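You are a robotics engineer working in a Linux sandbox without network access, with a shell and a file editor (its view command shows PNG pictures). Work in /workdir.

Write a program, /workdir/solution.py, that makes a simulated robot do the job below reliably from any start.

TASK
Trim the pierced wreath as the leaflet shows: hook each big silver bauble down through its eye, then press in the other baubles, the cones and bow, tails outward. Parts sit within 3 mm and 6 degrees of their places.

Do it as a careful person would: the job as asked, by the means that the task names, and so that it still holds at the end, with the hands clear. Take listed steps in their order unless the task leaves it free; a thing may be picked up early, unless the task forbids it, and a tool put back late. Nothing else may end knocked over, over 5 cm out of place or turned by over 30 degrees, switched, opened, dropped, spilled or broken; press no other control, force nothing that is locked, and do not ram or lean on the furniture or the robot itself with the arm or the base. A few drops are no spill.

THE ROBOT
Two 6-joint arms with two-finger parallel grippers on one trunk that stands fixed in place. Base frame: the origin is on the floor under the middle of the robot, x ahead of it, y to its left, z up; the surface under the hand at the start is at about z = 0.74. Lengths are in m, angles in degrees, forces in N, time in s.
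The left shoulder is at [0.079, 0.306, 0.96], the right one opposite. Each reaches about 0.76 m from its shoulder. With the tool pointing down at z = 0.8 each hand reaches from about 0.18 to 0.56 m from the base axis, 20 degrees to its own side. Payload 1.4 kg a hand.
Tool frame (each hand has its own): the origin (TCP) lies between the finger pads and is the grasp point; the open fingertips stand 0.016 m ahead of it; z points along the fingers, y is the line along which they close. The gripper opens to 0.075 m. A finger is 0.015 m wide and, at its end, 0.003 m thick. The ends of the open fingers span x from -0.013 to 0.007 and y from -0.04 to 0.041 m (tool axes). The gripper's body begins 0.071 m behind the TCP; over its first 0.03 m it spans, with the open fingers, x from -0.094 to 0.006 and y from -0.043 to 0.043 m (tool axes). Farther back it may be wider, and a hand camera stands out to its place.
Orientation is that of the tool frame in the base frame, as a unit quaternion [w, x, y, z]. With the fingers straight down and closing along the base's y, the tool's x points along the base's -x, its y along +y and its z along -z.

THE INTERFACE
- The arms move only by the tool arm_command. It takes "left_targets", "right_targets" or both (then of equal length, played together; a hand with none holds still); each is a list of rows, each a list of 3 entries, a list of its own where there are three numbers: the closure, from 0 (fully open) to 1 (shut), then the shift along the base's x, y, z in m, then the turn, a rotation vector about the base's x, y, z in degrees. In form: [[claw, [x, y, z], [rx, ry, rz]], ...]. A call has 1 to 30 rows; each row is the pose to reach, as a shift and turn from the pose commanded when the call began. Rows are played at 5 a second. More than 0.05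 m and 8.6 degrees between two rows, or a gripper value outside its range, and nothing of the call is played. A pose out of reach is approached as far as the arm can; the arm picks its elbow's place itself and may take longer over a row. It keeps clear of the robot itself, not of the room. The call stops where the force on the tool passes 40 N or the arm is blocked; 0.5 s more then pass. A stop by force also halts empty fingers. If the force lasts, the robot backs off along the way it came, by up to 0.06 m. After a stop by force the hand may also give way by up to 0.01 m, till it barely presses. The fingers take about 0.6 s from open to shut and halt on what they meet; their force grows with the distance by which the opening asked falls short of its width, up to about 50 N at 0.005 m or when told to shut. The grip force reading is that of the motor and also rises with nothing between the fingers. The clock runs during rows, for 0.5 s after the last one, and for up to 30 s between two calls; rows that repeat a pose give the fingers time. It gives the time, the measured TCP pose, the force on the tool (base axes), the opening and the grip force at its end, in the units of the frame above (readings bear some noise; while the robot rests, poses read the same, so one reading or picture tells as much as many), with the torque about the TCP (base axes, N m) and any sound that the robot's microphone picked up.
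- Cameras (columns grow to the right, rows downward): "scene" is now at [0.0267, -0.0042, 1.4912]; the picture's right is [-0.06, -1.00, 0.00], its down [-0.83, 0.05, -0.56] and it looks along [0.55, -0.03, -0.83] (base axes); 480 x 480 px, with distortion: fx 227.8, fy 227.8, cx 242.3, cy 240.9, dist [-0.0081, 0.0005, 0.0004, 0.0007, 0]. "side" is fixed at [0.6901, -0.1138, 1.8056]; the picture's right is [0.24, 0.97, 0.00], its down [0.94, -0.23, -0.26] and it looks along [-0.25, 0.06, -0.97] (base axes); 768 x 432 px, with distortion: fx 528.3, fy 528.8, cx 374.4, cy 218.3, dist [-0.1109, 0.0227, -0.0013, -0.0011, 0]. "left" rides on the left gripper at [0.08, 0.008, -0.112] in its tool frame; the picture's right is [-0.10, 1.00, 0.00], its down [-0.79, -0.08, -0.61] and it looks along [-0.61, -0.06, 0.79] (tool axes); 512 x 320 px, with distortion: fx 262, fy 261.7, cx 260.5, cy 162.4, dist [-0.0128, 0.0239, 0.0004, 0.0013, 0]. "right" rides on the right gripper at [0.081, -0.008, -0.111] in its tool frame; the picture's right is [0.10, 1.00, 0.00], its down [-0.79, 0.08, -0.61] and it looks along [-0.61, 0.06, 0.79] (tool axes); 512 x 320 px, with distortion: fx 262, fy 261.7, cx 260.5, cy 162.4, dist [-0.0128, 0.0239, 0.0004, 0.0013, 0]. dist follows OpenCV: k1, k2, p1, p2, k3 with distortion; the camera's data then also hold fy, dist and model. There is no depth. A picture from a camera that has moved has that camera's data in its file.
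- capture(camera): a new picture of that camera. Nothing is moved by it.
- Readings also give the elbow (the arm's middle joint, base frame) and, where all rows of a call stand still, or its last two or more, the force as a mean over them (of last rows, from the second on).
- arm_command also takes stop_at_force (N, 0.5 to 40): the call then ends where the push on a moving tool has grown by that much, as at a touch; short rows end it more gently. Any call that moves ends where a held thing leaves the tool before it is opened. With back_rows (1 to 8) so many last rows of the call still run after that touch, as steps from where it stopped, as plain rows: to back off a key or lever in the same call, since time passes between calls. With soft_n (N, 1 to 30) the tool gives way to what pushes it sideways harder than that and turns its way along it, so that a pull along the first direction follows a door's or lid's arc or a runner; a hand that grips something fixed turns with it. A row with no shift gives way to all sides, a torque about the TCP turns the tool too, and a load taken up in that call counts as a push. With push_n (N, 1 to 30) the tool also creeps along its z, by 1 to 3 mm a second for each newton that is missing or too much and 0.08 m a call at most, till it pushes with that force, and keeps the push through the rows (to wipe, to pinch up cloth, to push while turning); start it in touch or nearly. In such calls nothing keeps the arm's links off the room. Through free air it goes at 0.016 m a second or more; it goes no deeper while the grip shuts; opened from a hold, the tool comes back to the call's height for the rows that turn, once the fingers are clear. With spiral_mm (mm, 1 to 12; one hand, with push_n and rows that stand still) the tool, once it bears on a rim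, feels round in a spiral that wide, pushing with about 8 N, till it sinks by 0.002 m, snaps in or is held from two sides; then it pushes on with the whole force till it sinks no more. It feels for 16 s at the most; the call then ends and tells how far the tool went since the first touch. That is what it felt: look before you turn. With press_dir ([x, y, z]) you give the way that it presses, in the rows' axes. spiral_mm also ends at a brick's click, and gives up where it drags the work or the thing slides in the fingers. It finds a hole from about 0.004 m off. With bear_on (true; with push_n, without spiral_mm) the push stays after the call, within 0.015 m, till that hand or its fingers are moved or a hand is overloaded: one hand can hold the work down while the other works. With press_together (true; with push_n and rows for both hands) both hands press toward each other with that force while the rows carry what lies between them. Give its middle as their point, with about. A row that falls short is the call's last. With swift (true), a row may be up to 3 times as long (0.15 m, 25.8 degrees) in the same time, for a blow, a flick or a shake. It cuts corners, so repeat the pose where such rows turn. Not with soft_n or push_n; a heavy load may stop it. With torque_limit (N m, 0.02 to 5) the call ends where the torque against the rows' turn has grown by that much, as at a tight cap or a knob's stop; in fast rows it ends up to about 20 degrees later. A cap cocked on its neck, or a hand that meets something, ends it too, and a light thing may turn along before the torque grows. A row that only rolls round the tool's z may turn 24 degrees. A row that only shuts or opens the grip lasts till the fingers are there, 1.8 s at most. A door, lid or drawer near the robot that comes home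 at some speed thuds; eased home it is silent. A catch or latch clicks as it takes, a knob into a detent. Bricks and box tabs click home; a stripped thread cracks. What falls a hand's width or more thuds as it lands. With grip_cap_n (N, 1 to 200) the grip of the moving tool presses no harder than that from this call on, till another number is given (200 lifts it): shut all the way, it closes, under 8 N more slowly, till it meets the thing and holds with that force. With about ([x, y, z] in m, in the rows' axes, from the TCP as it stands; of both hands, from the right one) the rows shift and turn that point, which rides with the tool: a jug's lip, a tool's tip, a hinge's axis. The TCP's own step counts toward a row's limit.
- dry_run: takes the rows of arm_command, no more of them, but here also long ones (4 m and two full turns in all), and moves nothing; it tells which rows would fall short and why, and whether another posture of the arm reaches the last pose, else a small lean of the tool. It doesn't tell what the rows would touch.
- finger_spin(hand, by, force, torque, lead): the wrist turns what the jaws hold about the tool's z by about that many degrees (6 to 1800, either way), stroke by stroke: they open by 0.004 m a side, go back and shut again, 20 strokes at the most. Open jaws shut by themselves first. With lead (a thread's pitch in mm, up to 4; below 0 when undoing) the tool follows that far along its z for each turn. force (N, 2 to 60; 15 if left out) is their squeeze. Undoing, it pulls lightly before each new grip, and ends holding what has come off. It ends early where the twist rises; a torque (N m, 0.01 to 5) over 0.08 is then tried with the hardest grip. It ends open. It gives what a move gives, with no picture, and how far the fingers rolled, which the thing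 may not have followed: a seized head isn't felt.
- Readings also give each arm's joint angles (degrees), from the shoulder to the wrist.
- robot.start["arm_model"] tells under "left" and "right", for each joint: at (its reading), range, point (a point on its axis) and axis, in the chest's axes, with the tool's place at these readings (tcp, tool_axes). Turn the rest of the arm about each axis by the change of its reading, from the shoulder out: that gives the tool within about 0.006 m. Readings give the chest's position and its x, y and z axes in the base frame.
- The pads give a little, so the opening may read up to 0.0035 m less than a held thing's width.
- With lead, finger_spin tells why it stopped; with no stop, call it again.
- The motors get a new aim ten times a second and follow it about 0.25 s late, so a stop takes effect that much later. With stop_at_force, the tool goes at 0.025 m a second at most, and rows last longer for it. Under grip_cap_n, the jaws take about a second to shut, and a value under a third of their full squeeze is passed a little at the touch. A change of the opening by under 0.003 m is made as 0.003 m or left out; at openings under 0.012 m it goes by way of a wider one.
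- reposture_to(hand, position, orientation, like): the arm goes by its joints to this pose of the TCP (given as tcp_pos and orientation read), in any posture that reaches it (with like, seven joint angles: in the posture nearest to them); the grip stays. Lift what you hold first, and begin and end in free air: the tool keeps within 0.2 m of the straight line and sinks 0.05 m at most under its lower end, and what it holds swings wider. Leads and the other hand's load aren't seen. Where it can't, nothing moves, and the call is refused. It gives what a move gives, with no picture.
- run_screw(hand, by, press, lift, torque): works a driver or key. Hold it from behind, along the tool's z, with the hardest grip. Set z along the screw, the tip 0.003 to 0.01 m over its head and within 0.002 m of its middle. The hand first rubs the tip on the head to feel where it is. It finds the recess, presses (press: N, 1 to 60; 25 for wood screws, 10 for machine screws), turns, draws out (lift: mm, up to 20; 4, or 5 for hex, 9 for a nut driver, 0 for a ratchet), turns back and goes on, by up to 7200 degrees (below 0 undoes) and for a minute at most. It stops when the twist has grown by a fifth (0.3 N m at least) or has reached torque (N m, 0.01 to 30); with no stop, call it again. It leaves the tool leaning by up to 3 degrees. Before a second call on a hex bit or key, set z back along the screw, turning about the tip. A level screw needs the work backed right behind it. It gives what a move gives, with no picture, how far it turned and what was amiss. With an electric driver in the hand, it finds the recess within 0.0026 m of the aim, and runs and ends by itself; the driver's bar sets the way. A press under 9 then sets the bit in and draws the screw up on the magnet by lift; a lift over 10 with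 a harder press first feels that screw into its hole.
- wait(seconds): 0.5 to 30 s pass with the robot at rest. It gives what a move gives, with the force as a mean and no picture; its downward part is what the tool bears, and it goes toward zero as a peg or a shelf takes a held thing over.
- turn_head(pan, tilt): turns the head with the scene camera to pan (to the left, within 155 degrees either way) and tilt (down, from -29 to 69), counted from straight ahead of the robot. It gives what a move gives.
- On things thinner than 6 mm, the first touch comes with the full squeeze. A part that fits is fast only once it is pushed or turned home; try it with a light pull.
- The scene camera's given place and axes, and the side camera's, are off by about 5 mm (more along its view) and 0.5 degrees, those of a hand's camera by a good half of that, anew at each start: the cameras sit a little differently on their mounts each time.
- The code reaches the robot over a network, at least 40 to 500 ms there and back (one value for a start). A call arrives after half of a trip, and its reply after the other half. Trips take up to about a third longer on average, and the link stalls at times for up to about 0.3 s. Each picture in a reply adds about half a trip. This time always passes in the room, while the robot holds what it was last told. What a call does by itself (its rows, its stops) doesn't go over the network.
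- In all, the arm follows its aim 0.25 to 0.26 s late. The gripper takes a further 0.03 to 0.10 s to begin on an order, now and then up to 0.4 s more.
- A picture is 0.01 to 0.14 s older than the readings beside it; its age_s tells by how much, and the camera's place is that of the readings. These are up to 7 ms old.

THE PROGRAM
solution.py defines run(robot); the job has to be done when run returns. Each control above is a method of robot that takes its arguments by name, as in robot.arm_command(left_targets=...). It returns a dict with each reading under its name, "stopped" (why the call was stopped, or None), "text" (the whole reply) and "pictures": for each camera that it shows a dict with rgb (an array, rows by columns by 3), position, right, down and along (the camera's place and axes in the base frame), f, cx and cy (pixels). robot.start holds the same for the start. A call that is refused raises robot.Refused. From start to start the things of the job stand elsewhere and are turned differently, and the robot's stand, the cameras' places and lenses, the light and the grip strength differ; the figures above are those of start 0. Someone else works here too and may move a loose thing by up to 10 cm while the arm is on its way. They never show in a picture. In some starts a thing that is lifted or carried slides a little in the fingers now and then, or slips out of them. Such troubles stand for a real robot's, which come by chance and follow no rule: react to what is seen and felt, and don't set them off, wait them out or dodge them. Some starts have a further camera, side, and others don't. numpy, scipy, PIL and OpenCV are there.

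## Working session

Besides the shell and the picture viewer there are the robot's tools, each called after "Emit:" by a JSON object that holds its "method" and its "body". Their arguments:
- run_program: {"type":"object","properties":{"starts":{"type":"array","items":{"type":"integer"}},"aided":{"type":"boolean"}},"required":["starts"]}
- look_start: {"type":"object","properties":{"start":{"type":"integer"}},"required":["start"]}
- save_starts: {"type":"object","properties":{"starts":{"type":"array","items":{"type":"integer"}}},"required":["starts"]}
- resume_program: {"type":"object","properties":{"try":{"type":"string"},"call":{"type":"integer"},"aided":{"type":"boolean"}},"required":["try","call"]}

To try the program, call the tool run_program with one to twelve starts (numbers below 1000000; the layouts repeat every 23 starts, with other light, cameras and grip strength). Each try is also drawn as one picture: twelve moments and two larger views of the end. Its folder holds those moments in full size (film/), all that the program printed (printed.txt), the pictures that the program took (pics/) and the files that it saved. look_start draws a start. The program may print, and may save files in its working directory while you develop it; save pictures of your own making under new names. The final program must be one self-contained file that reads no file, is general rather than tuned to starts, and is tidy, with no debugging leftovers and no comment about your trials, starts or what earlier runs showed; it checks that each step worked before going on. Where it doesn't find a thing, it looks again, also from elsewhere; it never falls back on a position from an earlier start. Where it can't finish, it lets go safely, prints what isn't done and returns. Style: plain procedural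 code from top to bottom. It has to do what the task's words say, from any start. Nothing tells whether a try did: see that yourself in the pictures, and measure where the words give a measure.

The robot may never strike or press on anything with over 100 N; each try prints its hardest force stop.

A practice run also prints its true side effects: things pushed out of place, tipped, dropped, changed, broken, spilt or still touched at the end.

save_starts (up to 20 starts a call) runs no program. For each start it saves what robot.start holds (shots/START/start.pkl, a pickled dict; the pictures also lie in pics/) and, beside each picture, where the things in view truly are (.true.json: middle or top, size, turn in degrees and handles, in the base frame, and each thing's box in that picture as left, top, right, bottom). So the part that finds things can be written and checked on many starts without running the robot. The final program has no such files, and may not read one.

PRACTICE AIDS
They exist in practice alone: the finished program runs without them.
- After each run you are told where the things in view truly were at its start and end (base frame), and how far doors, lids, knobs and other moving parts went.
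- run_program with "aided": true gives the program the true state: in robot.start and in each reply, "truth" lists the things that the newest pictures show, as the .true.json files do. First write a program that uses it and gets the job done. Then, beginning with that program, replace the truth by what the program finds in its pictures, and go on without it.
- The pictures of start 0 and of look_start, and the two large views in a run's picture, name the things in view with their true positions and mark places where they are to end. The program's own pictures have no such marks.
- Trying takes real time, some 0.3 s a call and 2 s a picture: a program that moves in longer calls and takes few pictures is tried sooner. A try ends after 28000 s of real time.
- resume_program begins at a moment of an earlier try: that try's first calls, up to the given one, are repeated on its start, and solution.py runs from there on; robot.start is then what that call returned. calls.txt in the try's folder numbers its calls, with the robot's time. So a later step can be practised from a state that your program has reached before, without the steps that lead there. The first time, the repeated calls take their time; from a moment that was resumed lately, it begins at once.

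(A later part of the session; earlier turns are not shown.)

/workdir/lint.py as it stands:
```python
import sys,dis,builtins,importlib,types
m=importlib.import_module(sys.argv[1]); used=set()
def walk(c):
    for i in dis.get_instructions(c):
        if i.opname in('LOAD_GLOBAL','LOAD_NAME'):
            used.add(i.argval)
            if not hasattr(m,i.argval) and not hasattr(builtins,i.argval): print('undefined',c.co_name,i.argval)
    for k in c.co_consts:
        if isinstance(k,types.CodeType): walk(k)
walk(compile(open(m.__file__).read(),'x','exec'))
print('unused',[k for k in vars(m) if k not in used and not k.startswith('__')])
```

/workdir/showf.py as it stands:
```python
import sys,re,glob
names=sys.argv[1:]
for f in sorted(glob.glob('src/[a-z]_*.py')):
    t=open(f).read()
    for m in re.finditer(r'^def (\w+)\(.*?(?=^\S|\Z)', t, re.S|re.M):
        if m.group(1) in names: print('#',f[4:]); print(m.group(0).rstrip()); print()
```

```bash
cd /workdir && ls && wc -l src/*.py && python3 build.py && python3 lint.py core && cat solution.py && python3 showf.py room_at travel lift stations
```

```text
__pycache__
build.py
cal17.pkl
cal22.pkl
cal4.pkl
cal8.pkl
core.py
crops.py
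cue.py
d2.py
dev.py
dev_solution.py
dv.py
e1.py
e2.py
e3.py
e4.py
e5.py
e6.py
e7.py
e8.py
e9.py
ed.py
fr.py
gr.py
kin.py
lay.py
lg.py
lib.py
lint.py
mont.py
o.py
off.py
pics
pics.py
rec.py
runs
shots
showf.py
shp.py
solution.py
src
src_037
src_038
src_044
src_046
src_050
src_053
start0
steps.py
summ.py
t1.py
t10.py
t11.py
t12.py
t13.py
t14.py
t15.py
t16.py
t17.py
t18.py
t19.py
t2.py
t20.py
t21.py
t3.py
t30.py
t31.py
t32.py
t33.py
t34.py
t35.py
t36.py
t37.py
t4.py
t40.py
t41.py
t42.py
t43.py
t44.py
t45.py
t46.py
t47.py
t5.py
t50.py
t51.py
t52.py
t53.py
t54.py
t55.py
t56.py
t57.py
t58.py
t59.py
t6.py
t60.py
t61.py
t62.py
t63.py
t64.py
t65.py
t66.py
t67.py
t68.py
t69.py
t7.py
t70.py
t71.py
t72.py
t73.py
t74.py
t75.py
t76.py
t77.py
t78.py
t79.py
t8.py
t80.py
t81.py
t82.py
t83.py
t84.py
t85.py
t86.py
t87.py
t88.py
t9.py
t90.py
t91.py
t92.py
t93.py
t94.py
t95.py
t96.py
up.py
v
vis0.py
wm1.py
wm2.py
wm3.py
wm4.py
wm5.py
wm6.py
wreath_mean.npy
wviews.pkl
x_drag.py
x_hook.py
x_press.py
x_swing.py
zoom.py
   516 src/a_base.py
   449 src/b_wreath.py
   106 src/c_room.py
   101 src/d_shapes.py
   295 src/e_fit.py
   207 src/f_find.py
   135 src/g_hands.py
   666 src/h_plan.py
   576 src/i_carry.py
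   263 src/j_job.py
  3314 total
unused ['run', 'say']
import sys
sys.path.insert(0, '/workdir')
import dv
def run(robot):
    dv.dev_run(robot, limit=5000)
# a_base.py
def room_at(arm, q):
    return margins(arm_spheres(arm, q, arm.gap, load_spheres(arm)), arm)

# a_base.py
def travel(arm, goal):
    follow(arm, route(arm, goal))
    if arm.adrift:
        anchor()
        follow(arm, [goal])

# h_plan.py
def stations(part):
    """Poses in which a part can be set down to be taken anew: in a free place of the wreath, or lying."""
    kind, shape = part.kind, part.shape
    taken = np.array([other.pose[:3, 3] for other in world.parts if other is not part]).reshape(-1, 3)
    spins = np.arange(24) * 15 * DEG
    poses = [seat(kind, angle, spins + random.uniform()) for host, angle in PLACES if host == kind == "silver"
             and (norm(taken - carry(world.wreath, polar(HOLE_CIRCLE, angle * DEG)[None])) > 0.03).all()]
    if kind == "silver" and not part.holder:
        poses.append(pose(part.pose[:3, 3]) @ turn(2, spins))
    lyings = LYING[kind]
    if kind in ("red", "gold") and part.pose[2, 2] < 0:
        lyings = lyings + [turn(1, np.arccos(part.pose[2, 2]) - 45 * DEG)]
    for lying in lyings:
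        count = 4000
        T = turn(2, any_angles(count)) @ lying @ turn(2, any_angles(count) * (kind in ROUND))
        T[:, :2, 3] = world.wreath[:2, 3] + random.uniform([-0.25, -0.48], [0.2, 0.4], (count, 2))
        heights, within = support(T[:, :3, 3])
        ends = support(carry(T, shape.marks[:1])[:, 0])
        T[:, 2, 3] = heights - (carry(lying, shape.spheres[:, :3])[:, 2] - shape.spheres[:, 3]).min()
        T = T[(within > 0.004 + shape.core * (heights > TABLE)) & (ends[0] == heights) & (ends[1] > 0)]
        T = T[room_of(placed(shifted(T, 0.015 * UP), shape.spheres), part, 0.02) > 0.0145]
        far = np.max([norm((T[:, :3, 3] - arm.shoulder)[:, :2]) for arm in world.arms.values()], 0)
        poses.append(T[np.argsort(far * random.uniform(1, 1.8, len(T)))[:200 // len(lyings)]])
    return np.concatenate(poses + [np.zeros((0, 4, 4))])

# i_carry.py
def lift(part, leg):
    """Lift a gripped part; if it slips, put it back."""
    arm, standing = part.holder, part.kind != "silver" and part.pose[2, 2] > np.cos(15 * DEG)
    start, tip = tool_of(arm), carry(part.in_hand, part.shape.marks[:1])[0] if standing else PINCH
    if standing:
        set_upright(part)
    upright = tool_of(arm)
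    if is_inserted(part):
        draw_out(part)
    try:
        glide(arm, shifted(upright, 0.04 * way_up(upright)), tip, 0.004 if standing else 0.007)
        if is_askew(leg):
            set_fingers(arm, 0, grip_cap_n=FIRM_GRIP)
            part.gap, part.in_hand = max(arm.gap, part.width - 0.002), inverse(leg.squared)
        check_grip(part)
    except Trouble:
        glide(arm, shifted(start, 0.002 * UP), tip)
        let_go(part)
        raise
    part.presses, part.snapped = 0, False
```

```bash
cd /workdir && cat src/a_base.py
```

```text
"""Trim the pierced wreath as the leaflet shows.

The arms are first calibrated against the wreath's own hole pattern. Every part is then found
by fitting its shape to the edges in the hand cameras' pictures, carried to its place (set down
and taken anew on the way where one grip cannot do it), pressed home and checked.
Lengths are in metres, angles in radians and poses are 4x4 matrices in the base frame.
"""
import itertools
from collections import Counter
from contextlib import suppress
from functools import cache, partial
from types import SimpleNamespace as Record

import cv2
import numpy as np
from scipy.ndimage import gaussian_filter1d
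from scipy.spatial import ConvexHull
from scipy.spatial.transform import Rotation

MM, DEG = 0.001, np.pi / 180
UP = np.array([0.0, 0.0, 1.0])
TABLE = 0.74
random = np.random.default_rng(0)
world = Record(robot=None, clock=0, arms={}, wreath=None, boxes={}, parts=[], heard="", current=None,
               floor=TABLE + 0.08, wreath_sure=False, boards_sure=False, steps=Counter())


class Trouble(Exception):
    """A step did not work out and has to be planned anew."""


class WreathLost(Trouble):
    """The wreath has to be found anew."""


# ---------------------------------------------------------------- poses

def pose(position=(0, 0, 0), rotation=np.eye(3)):
    position, rotation = np.asarray(position, float), np.asarray(rotation, float)
    T = np.zeros(np.broadcast_shapes(position.shape[:-1], rotation.shape[:-2]) + (4, 4))
    T[..., :3, :3], T[..., :3, 3], T[..., 3, 3] = rotation, position, 1
    return T


def turn(axis, angle):
    """A turn about the x, y or z axis (0, 1, 2)."""
    i, j = (axis + 1) % 3, (axis + 2) % 3
    T = np.zeros(np.shape(angle) + (4, 4)) + np.eye(4)
    T[..., i, i] = T[..., j, j] = np.cos(angle)
    T[..., j, i], T[..., i, j] = np.sin(angle), -np.sin(angle)
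    return T


def rotation(vector):
    vector = np.array(vector, float)
    return Rotation.from_rotvec(vector.reshape(-1, 3)).as_matrix().reshape(vector.shape + (3,))


def inverse(T):
    R = np.swapaxes(T[..., :3, :3], -1, -2)
    return pose(-(R @ T[..., :3, 3:])[..., 0], R)


def nudged(T, step):
    """T shifted by step[:3] and turned about its own origin by step[3:], in the outer axes."""
    step = np.asarray(step, float)
    return pose(T[..., :3, 3] + step[..., :3], rotation(step[..., 3:]) @ T[..., :3, :3])


def difference(A, B):
    """The step that nudges B to A."""
    R = A[..., :3, :3] @ np.swapaxes(B[..., :3, :3], -1, -2)
    spin = Rotation.from_matrix(R.reshape(-1, 3, 3)).as_rotvec().reshape(R.shape[:-1])
    return np.concatenate([A[..., :3, 3] - B[..., :3, 3], spin], -1)


def shifted(T, shift):
    return pose(shift) @ T


def carry(T, points):
    return points @ np.swapaxes(T[..., :3, :3], -1, -2) + T[..., None, :3, 3]


def dot(a, b):
    return (a * b).sum(-1)


def norm(v):
    return np.sqrt(dot(v, v))


def unit(v):
    return v / (norm(v)[..., None] + 1e-12)


def heading(v):
    return np.arctan2(v[..., 1], v[..., 0])


def any_angles(count):
    return random.uniform(-np.pi, np.pi, count)


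def downward(count, slant):
    """Random orientations whose z axes point down within an angle."""
    lean = np.arccos(random.uniform(np.cos(slant), 1, count))
    return turn(2, any_angles(count)) @ turn(1, np.pi - lean) @ turn(2, any_angles(count))


def polar(radius, angle, z=0.0):
    return np.stack(np.broadcast_arrays(radius * np.cos(angle), radius * np.sin(angle), z), -1)


# ---------------------------------------------------------------- the arms' geometry

LINKS = pose([[0, 0, 0], [0.02, 0, 0], [0, 0, 0.264], [0.245, 0, 0.06], [0, 0, -0.074], [0, 0, 0]])
AXES = (2, 1, 1, 1, 0, 2)
ZEROS = np.array([0, 0, -90, -90, 0, 0]) * DEG
FLANGE = turn(1, np.pi) @ pose([0.044, 0, 0.1663])
LIMITS = np.array([[-130, -80, 29, -87, -87, -117], [130, 115, 172, 87, 87, 117]]) * DEG
MASSES = np.array([0, 1.47, 0.98, 0.47, 0.4, 0.75])
MASS_CENTRES = np.array([[0, 0, 0], [0, 0, 0.13], [0.125, 0, 0.05], [0, 0, -0.055], [0, 0, 0], [-0.02, 0, -0.07]])
STIFFNESS = np.array([80, 80, 80, 10, 10, 10.0])
MOUNTS = {"left": pose([0.0801, 0.0077, -0.111], rotation(np.array([-28.5, -31.47, 91.7]) * DEG)),
          "right": pose([0.0801, -0.0077, -0.1114], rotation(np.array([-30.6, -27.75, 81.1]) * DEG))}
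OPENING = 0.075
BACKLASH, UNLOADED = 0.14 * DEG, np.array([1, 0, 0, 0, 1, 1], bool)

# What the readings miss: joint zeros, sag under load, backlash, the arm's foot, the camera's mount.
ERROR_MEAN = np.r_[np.zeros(6), np.full(3, 0.3 * DEG), -0.2 * DEG, np.full(5, -0.07 * DEG), np.zeros(4), -0.7 * DEG,
                   np.zeros(7)]
ERROR_SPREAD = np.r_[np.array([1, 1, 1, 3, 3, 3]) * DEG, np.full(3, 0.2 * DEG), np.full(6, 0.07 * DEG),
                     np.array([6, 5, 4]) * MM, np.array([0.4, 0.5, 0.01]) * DEG, np.full(3, 2 * MM),
                     np.full(3, 0.3 * DEG)]


def chain(arm, q):
    """The frames of the six links."""
    T, frames = pose(arm.shoulder), []
    for j in range(6):
        T = T @ LINKS[j] @ turn(AXES[j], q[..., j] + ZEROS[j])
        frames.append(T)
    return np.stack(frames, -3)


def forward(arm, q):
    return chain(arm, q)[..., 5, :, :] @ FLANGE


def backward(arm, T):
    """The joint angles of a tool pose, NaN where it is out of reach."""
    T = T @ inverse(FLANGE)
    wrist = T[..., :3, 3] - arm.shoulder
    swing = heading(wrist)
    M = turn(2, -swing) @ T
    pitch = np.arctan2(M[..., 0, 2], M[..., 2, 2])
    out = norm(wrist[..., :2]) - 0.02 + 0.074 * np.sin(pitch)
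    up = wrist[..., 2] + 0.074 * np.cos(pitch)
    upper, fore = 0.264, np.hypot(0.245, 0.06)
    cosine = (out ** 2 + up ** 2 - upper ** 2 - fore ** 2) / (2 * upper * fore)
    bend = np.arccos(np.where(np.abs(cosine) < 1, cosine, np.nan))
    shoulder = np.arctan2(out, up) - np.arctan2(fore * np.sin(bend), upper + fore * cosine)
    elbow = bend + np.arctan2(0.06, 0.245)
    return np.stack([swing, shoulder, elbow, pitch + np.pi - shoulder - elbow,
                     np.arcsin(np.clip(-M[..., 1, 2], -1, 1)), np.arctan2(M[..., 1, 0], M[..., 1, 1])], -1)


def joint_axes(frames):
    return np.stack([frames[..., j, :3, AXES[j]] for j in range(6)], -2)


def jacobian(arm, q, point):
    frames = chain(arm, q)
    axes = joint_axes(frames)
    columns = np.concatenate([np.cross(axes, point[..., None, :] - frames[..., :3, 3]), axes], -1)
    return np.swapaxes(columns, -1, -2)


def weight_torque(arm, q):
    frames = chain(arm, q)
    centres = carry(frames, MASS_CENTRES[:, None])[..., 0, :]
    moment = np.cumsum((MASSES[:, None] * centres)[..., ::-1, :], -2)[..., ::-1, :]
    moment = moment - np.cumsum(MASSES[::-1])[::-1, None] * frames[..., :3, 3]
    return (np.cross(moment, -9.81 * UP) * joint_axes(frames)).sum(-1)


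def joint_error(arm, q, lean, errors):
    sag = np.zeros(np.broadcast_shapes(q.shape, errors.shape[:-1] + (6,)))
    sag[..., 1:4] = errors[..., 6:9] * weight_torque(arm, q)[..., 1:4] / [6, 5, 1]
    return errors[..., :6] + sag + errors[..., 9:15] * lean


def foot_error(arm, errors):
    step = errors[..., 15:21] + errors[..., 3:4] * [0.22, 0, 0, 0, 0, 0]
    return nudged(pose(arm.shoulder), step) @ pose(-arm.shoulder)


def true_tool(arm, q, lean=0.0, errors=None):
    """Where the tool truly is at the joint readings q; lean is the side on which the backlash lies."""
    errors = arm.errors if errors is None else errors
    return foot_error(arm, errors) @ forward(arm, q + joint_error(arm, q, lean, errors))


def mount(arm, errors=None):
    return nudged(MOUNTS[arm.name], (arm.errors if errors is None else errors)[..., 21:])


def joints_for(arm, T, lean=0.0):
    """The joint readings at which the tool truly is at T."""
    q = backward(arm, inverse(foot_error(arm, arm.errors)) @ T)
    return q - joint_error(arm, q, lean, arm.errors)


def joint_room(q, limits=LIMITS):
    """The least distance to a joint's limit; negative where q cannot be reached."""
    return np.nan_to_num(np.minimum(q - limits[0], limits[1] - q).min(-1), nan=-1.0)


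# ---------------------------------------------------------------- keeping clear of things

FINGER_Z = np.array([-60, -51, -48, -42, -31, -20, -10, -2, 4, 9, 13, 16]) * MM
FINGER_FRONT = np.array([-96, -96, -80, -65, -50, -40, -30, -22.5, -17, -12.5, -9.5, -7]) * MM
FINGER_THICKNESS = np.array([23, 23, 21, 19, 14.5, 10.5, 7, 5.3, 4.3, 3.6, 3, 2.6]) * MM
FINGER_BACK = 7.5 * MM
FINGER_POINTS = np.array([[x, y, z, max(0, -z) / 15]
                          for z, front, thickness in zip(FINGER_Z, FINGER_FRONT, FINGER_THICKNESS)
                          for x in np.linspace(front, FINGER_BACK, 4 if z > 0 else 6) for y in (0, thickness)])
BODY_POINTS = np.array([[x, y, -70, 15] for x in np.linspace(-87, -3, 6) for y in np.linspace(-33, 33, 5)]
                       + [[-44, 0, z, 36] for z in (-110, -140, -170)] + [[x, 0, -125, 12] for x in (5, 25, 45, 65)]
                       + [[86, y, -120, 20] for y in (-8, 8)]) * MM
LINK_POINTS = [(2, [0, 0, 0], 0.055), (2, [0.07, 0, 0.055], 0.05), (2, [0.16, 0, 0.06], 0.045),
               (3, [0, 0, 0], 0.05), (3, [0.035, 0, -0.074], 0.04), (3, [0.065, 0, -0.074], 0.04)]
TRUNK = (pose([0.05, 0, 0.835]), np.array([0.127, 0.44, 0.03]))
BODY = [TRUNK, (pose([-0.03, 0, 1.2]), np.array([0.09, 0.09, 0.4])),
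        *((pose([0.06, side, 0.94]), np.array([0.055, 0.055, 0.09])) for side in (0.3, -0.3))]
WREATH_TOP = 0.7692


def hand_spheres(gap):
    """The gripper at an opening as spheres (x, y, z, radius) in the tool frame."""
    shut = np.vstack([FINGER_POINTS, FINGER_POINTS * [1, -1, 1, 1], BODY_POINTS])
    sides = np.repeat([0.5, -0.5, 0], [len(FINGER_POINTS), len(FINGER_POINTS), len(BODY_POINTS)])
    return shut + np.multiply.outer(gap, sides[:, None] * [0, 1, 0, 0])


def placed(T, spheres):
    centres = carry(T, spheres[..., :3])
    return np.concatenate([centres, np.broadcast_to(spheres[..., 3:], centres.shape[:-1] + (1,))], -1)


def link_spheres(arm, q):
    frames = chain(arm, q)
    return np.concatenate([placed(frames[..., j, :, :], np.array([[*centre, radius]])) for j, centre, radius in LINK_POINTS], -2)


def arm_spheres(arm, q, gap, load=None):
    hand = hand_spheres(gap) if load is None else np.vstack([hand_spheres(gap), load])
    return np.concatenate([link_spheres(arm, q), placed(true_tool(arm, q), hand)], -2)


def part_spheres(but=None):
    """The spheres of each part that is not in a hand."""
    return [placed(part.pose, part.shape.spheres) for part in world.parts if part is not but and not part.holder]


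def distance_to_spheres(points, spheres):
    distances = [np.zeros(0)]
    for first in range(0, len(points), 4000):
        some = points[first:first + 4000]
        squares = (some ** 2).sum(1)[:, None] + (spheres[:, :3] ** 2).sum(1) - 2 * some @ spheres[:, :3].T
        distances.append((np.sqrt(np.abs(squares)) - spheres[:, 3]).min(1))
    return np.concatenate(distances)


def distance_to_box(points, box):
    outside = np.abs((points - box[0][:3, 3]) @ box[0][:3, :3]) - box[1]
    return norm(np.maximum(outside, 0)) + np.minimum(outside.max(-1), 0)


def distance_to_wreath(points):
    radius = norm(points[..., :2] - world.wreath[:2, 3])
    side, above = np.abs(radius - 0.115) - 0.039, points[..., 2] - WREATH_TOP + 0.013
    return np.hypot(np.maximum(side, 0), np.maximum(above, 0)) - 0.013


def distance_to_room(points, parts, far=0.03):
    """How far points are from the fixed things, the wreath and the spheres of the given parts, up to far."""
    distance, columns = np.full(len(points), far), np.ascontiguousarray(points.T)
    things = [(T[:3, 3], np.abs(T[:3, :3]) @ half, partial(distance_to_box, box=(T, half)))
              for T, half in (*BODY, *world.boxes.values())]
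    things += [(spheres[0, :3], (np.abs(spheres[:, :3] - spheres[0, :3]) + spheres[:, 3:]).max(0),
                partial(distance_to_spheres, spheres=spheres)) for spheres in parts]
    if world.wreath is not None:
        things.append((world.wreath[:3, 3], np.array([0.17, 0.17, 0.001]) + UP * 0.015, distance_to_wreath))
    for centre, half, measure in things:
        near = np.flatnonzero(np.abs(columns[1] - centre[1]) < half[1] + far)
        for axis in (2, 0):
            near = near[np.abs(columns[axis, near] - centre[axis]) < half[axis] + far]
        if len(near):
            distance[near] = np.minimum(distance[near], measure(points[near]))
    return distance


def distance_to_arm(points, arm):
    body = arm_spheres(arm, arm.q, arm.gap, load_spheres(arm))
    return distance_to_spheres(points, body[(body[:, 3] > 0.005) | (np.arange(len(body)) % 5 == 0)] + [0, 0, 0, 0.025])


def margins(spheres, arm):
    """How far each set of an arm's spheres keeps from the floor set for it, and from the room and the other arm."""
    points = spheres[..., :3].reshape(-1, 3)
    around = np.minimum(distance_to_room(points, part_spheres(), 0.1), distance_to_arm(points, other_arm(arm)))
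    return (np.reshape([points[:, 2] - world.floor, around], (2,) + spheres.shape[:-1]) - spheres[..., 3]).min(-1)


def load_spheres(arm):
    held = [placed(part.in_hand, part.shape.spheres) for part in world.parts if part.holder is arm]
    return held[0] if held else None


def room_at(arm, q):
    return margins(arm_spheres(arm, q, arm.gap, load_spheres(arm)), arm)


# ---------------------------------------------------------------- moving

def take_readings(reply):
    """Joint angles from the joint and tool readings together, which is finer than either."""
    for arm in world.arms.values():
        side = np.sign(arm.shoulder[1])
        read = np.array(reply[arm.name + "_joint angles"]) * DEG
        q = np.array([-side * read[0], read[1], read[3], read[4], side * (read[5] - np.pi / 2), side * read[6]])
        w, x, y, z = reply[arm.name + "_orientation"]
        tool = pose(reply[arm.name + "_tcp_pos"], Rotation.from_quat([x, y, z, w]).as_matrix())
        weights = np.repeat([1 / (0.1 * MM), 1 / (0.05 * DEG)], 3)
        A = np.vstack([jacobian(arm, q, tool[:3, 3]) * weights[:, None], np.eye(6) / (0.04 * DEG)])
        misfit = np.r_[difference(tool, forward(arm, q)) * weights, np.zeros(6)]
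        q = q + np.linalg.lstsq(A, misfit, rcond=None)[0]
        if arm.q is None:
            arm.q = arm.aim = q
        pushed = (arm.aim - q - arm.lag_bias) / (friction_lag(arm, q, 1) - arm.lag_bias)
        arm.q, arm.lean = q, np.clip(np.where(UNLOADED, arm.lean + (q - arm.q) / BACKLASH, pushed), -1, 1)
        arm.gap, arm.grip_force = reply[arm.name + "_finger_gap"], reply[arm.name + "_grasp_force"]
        arm.force = np.array(reply[arm.name + "_wrist_force"])
    world.heard += " " + str(reply.get("heard", ""))
    world.clock = reply["clock"]


def friction_lag(arm, q, way):
    """How far the aim has to lead each joint for it to slide in the given way (+1 or -1)."""
    load = np.abs(weight_torque(arm, q))
    band = ([0.2, 0.55, 0.35, 0.45, 0.6, 0.6] + load * [0, 0.1, 0.1, 0.25, 0.2, 0]) * DEG
    return arm.lag_bias + way * band * arm.lag_scale


def tool_of(arm):
    return true_tool(arm, arm.q, arm.lean)


def anchor():
    """After a call that was cut short, command each arm to be where it is, so that its aim is known again."""
    take_readings(reply := world.robot.wait(seconds=0.5))
    for arm in world.arms.values():
        arm.aim, arm.adrift = arm.q.copy(), True
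    for name, arm in world.arms.items():
        try:
            take_readings(world.robot.reposture_to(hand=name, position=reply[name + "_tcp_pos"],
                                                   orientation=reply[name + "_orientation"], like=reply[name + "_joint angles"]))
            arm.adrift = False
        except world.robot.Refused as refusal:
            print(refusal)


def play(arm, aims, **options):
    """Send joint aims as rows."""
    aims = np.clip(aims, np.minimum(LIMITS[0] - 2 * DEG, arm.aim), np.maximum(LIMITS[1] + 2 * DEG, arm.aim))
    for first in range(0, len(aims), 30):
        steps = difference(forward(arm, aims[first:first + 30]), forward(arm, arm.aim))
        rows = [[arm.claw, step[:3].tolist(), (step[3:] / DEG).tolist()] for step in steps]
        try:
            reply = world.robot.arm_command(**{arm.name + "_targets": rows}, **options)
        except world.robot.Refused as refusal:
            raise Trouble(f"the {arm.name} arm refused a move: {refusal}") from refusal
        arm.aim = aims[first:first + 30][-1]
        take_readings(reply)
        short = [key for key in reply if "out of reach" in key]
        if reply["stopped"] or short:
            anchor()
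            raise Trouble(f"the {arm.name} arm stopped: {reply['stopped'] or reply[short[0]]}")


def ramp(arm, start, end, pace=1.0):
    """Evenly spaced joint angles from start to end, each within a row's reach of the one before."""
    steps = np.diff(forward(arm, np.linspace(start, end, 9)), axis=0)
    length = max(norm(steps[:, :3, 3]).max() / 0.04, norm(steps[:, :3, :3].reshape(-1, 9)).max() / (10 * DEG))
    return list(np.linspace(start, end, int(8 * length / pace) + 2)[1:])


def follow(arm, waypoints):
    """Pass through joint waypoints, leading each joint by its friction."""
    aims, q = [arm.aim], arm.q
    for goal in waypoints:
        way = np.sign(goal - q) * (np.abs(goal - q) > 0.1 * DEG)
        aims += ramp(arm, aims[-1], goal + friction_lag(arm, goal, way))
        arm.way, slid, q = way, np.abs(goal - q) > 2 * DEG, goal
    play(arm, aims[1:] + aims[-1:] * 2)
    for _ in range(2):
        if (np.abs(arm.aim - arm.q - arm.lag_bias) > friction_lag(arm, arm.q, 1.3) - arm.lag_bias + 0.3 * DEG).any():
            play(arm, aims[-1:] * 2)
    arm.lean, arm.leads = np.where(slid & UNLOADED, arm.way, arm.lean), np.zeros((3, 6))
    miss = np.clip(arm.aim - arm.q - friction_lag(arm, arm.q, arm.way), -0.5 * DEG, 0.5 * DEG) * slid
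    arm.lag_bias = arm.lag_bias + 0.1 * miss * ~UNLOADED
    arm.lag_scale = np.clip(arm.lag_scale + 0.1 * miss * arm.way / DEG, 0.5, 1.8)


def joint_distance(a, b):
    return norm((b - a) * [1.5, 1.5, 1, 0.6, 0.6, 0.4])


def detours(arm, goal):
    """Joint angles over and behind the two ends of a move, through which it may lead."""
    nodes = []
    for q in (arm.q, goal, (arm.q + goal) / 2):
        tool = true_tool(arm, q)
        nodes += [joints_for(arm, shifted(tool, rise * way)) for rise in (0.05, 0.11) for way in (UP, -tool[:3, 2])]
        nodes += [q - [0, lift * DEG, 0, 0, 0, 0] for lift in (12, 30)]
        nodes.append(np.r_[q[0], arm.park[1:4], 0, q[5]])
    return [tuple(q) for q in nodes if joint_room(q) > 0]


def explore(start, goal, is_free):
    """Grow trees of random free moves from both ends till they meet; gives the path, or None."""
    trees = [{start: [start]}, {goal: [goal]}]
    for attempt in range(700):
        own, other = trees if attempt % 2 else trees[::-1]
        target = random.uniform(*LIMITS)
        near = min(own, key=partial(joint_distance, target))
        new = tuple(near + (target - near) * min(1, random.uniform(0.1, 0.7) / joint_distance(target, near)))
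        if is_free(near, new):
            own[new] = own[near] + [new]
            if is_free(new, across := min(other, key=partial(joint_distance, np.array(new)))):
                path = own[new] + other[across][::-1]
                return path[::-1] if path[0] == goal else path
    return None


def route(arm, goal):
    """Waypoints on which the arm and what it holds keep clear of everything."""
    if joint_room(goal) < 0:
        raise Trouble(f"the {arm.name} arm does not reach")
    start, end = tuple(arm.q), tuple(goal)
    at_ends = np.minimum(room_at(arm, np.array([start, end])), 0.015)[..., None]
    slopes = 0.03 + 2 * np.maximum(-at_ends, 0)

    @cache
    def is_free(a, b):
        path = np.linspace(a, b, int(joint_distance(np.array(a), b) / (1.5 * DEG)) + 3)
        wanted = (at_ends + slopes * np.array([joint_distance(arm.q, path), joint_distance(goal, path)])).min(1)
        wanted = np.minimum(wanted, 0.025) - 0.002
        return all((room_at(arm, path[some]) > wanted[:, some]).all() for some in (slice(3, None, 8), slice(None)))

    if is_free(start, end):
        return [goal]
    paths = [(start, *via, end) for count in (1, 2) for via in itertools.permutations(detours(arm, goal), count)]
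    paths.sort(key=lambda path: (joint_distance(np.array(path[1:]), path[:-1]) + 0.05).sum())
    path = next((path for path in paths if all(map(is_free, path, path[1:]))), None) or explore(start, end, is_free)
    if not path:
        raise Trouble(f"no free way for the {arm.name} arm")
    waypoints = [start]
    while waypoints[-1] != end:
        waypoints.append(next(node for node in path[::-1] if is_free(waypoints[-1], node)))
    return np.array(waypoints[1:])


def travel(arm, goal):
    follow(arm, route(arm, goal))
    if arm.adrift:
        anchor()
        follow(arm, [goal])


def set_fingers(arm, gap, **options):
    arm.claw = float(np.clip(1 - gap / OPENING, 0, 1))
    play(arm, [arm.aim] * 4, **options)


def other_arm(arm):
    return world.arms["left" if arm.name == "right" else "right"]


def is_parked(arm):
    return np.abs(arm.q - arm.park).max() < 5 * DEG


def park(arm):
    if not is_parked(arm):
        travel(arm, arm.park)


def make_way(arm, goal, room=0.02):
    """Park the other arm if it is near the way of this one."""
    spheres = arm_spheres(arm, np.linspace(arm.q, goal, 8), arm.gap).reshape(-1, 4)
    if (distance_to_arm(spheres[:, :3], other_arm(arm)) - spheres[:, 3]).min() < room:
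        park(other_arm(arm))


def start_arms():
    for name, side in (("left", 1), ("right", -1)):
        world.arms[name] = Record(name=name, shoulder=np.array([0.06, 0.3 * side, 0.96]), errors=ERROR_MEAN.copy(),
                                  park=np.array([55 * side, -12, 100, 75, 0, 0]) * DEG, claw=0.0, q=None, adrift=False,
                                  way=np.zeros(6), lean=np.zeros(6), leads=np.zeros((3, 6)),
                                  lag_bias=np.zeros(6), lag_scale=np.ones(6), gains=np.ones(3, np.float32))
    take_readings(world.robot.start)
    for arm in world.arms.values():
        make_view(world.robot.start["pictures"][arm.name], arm)
```

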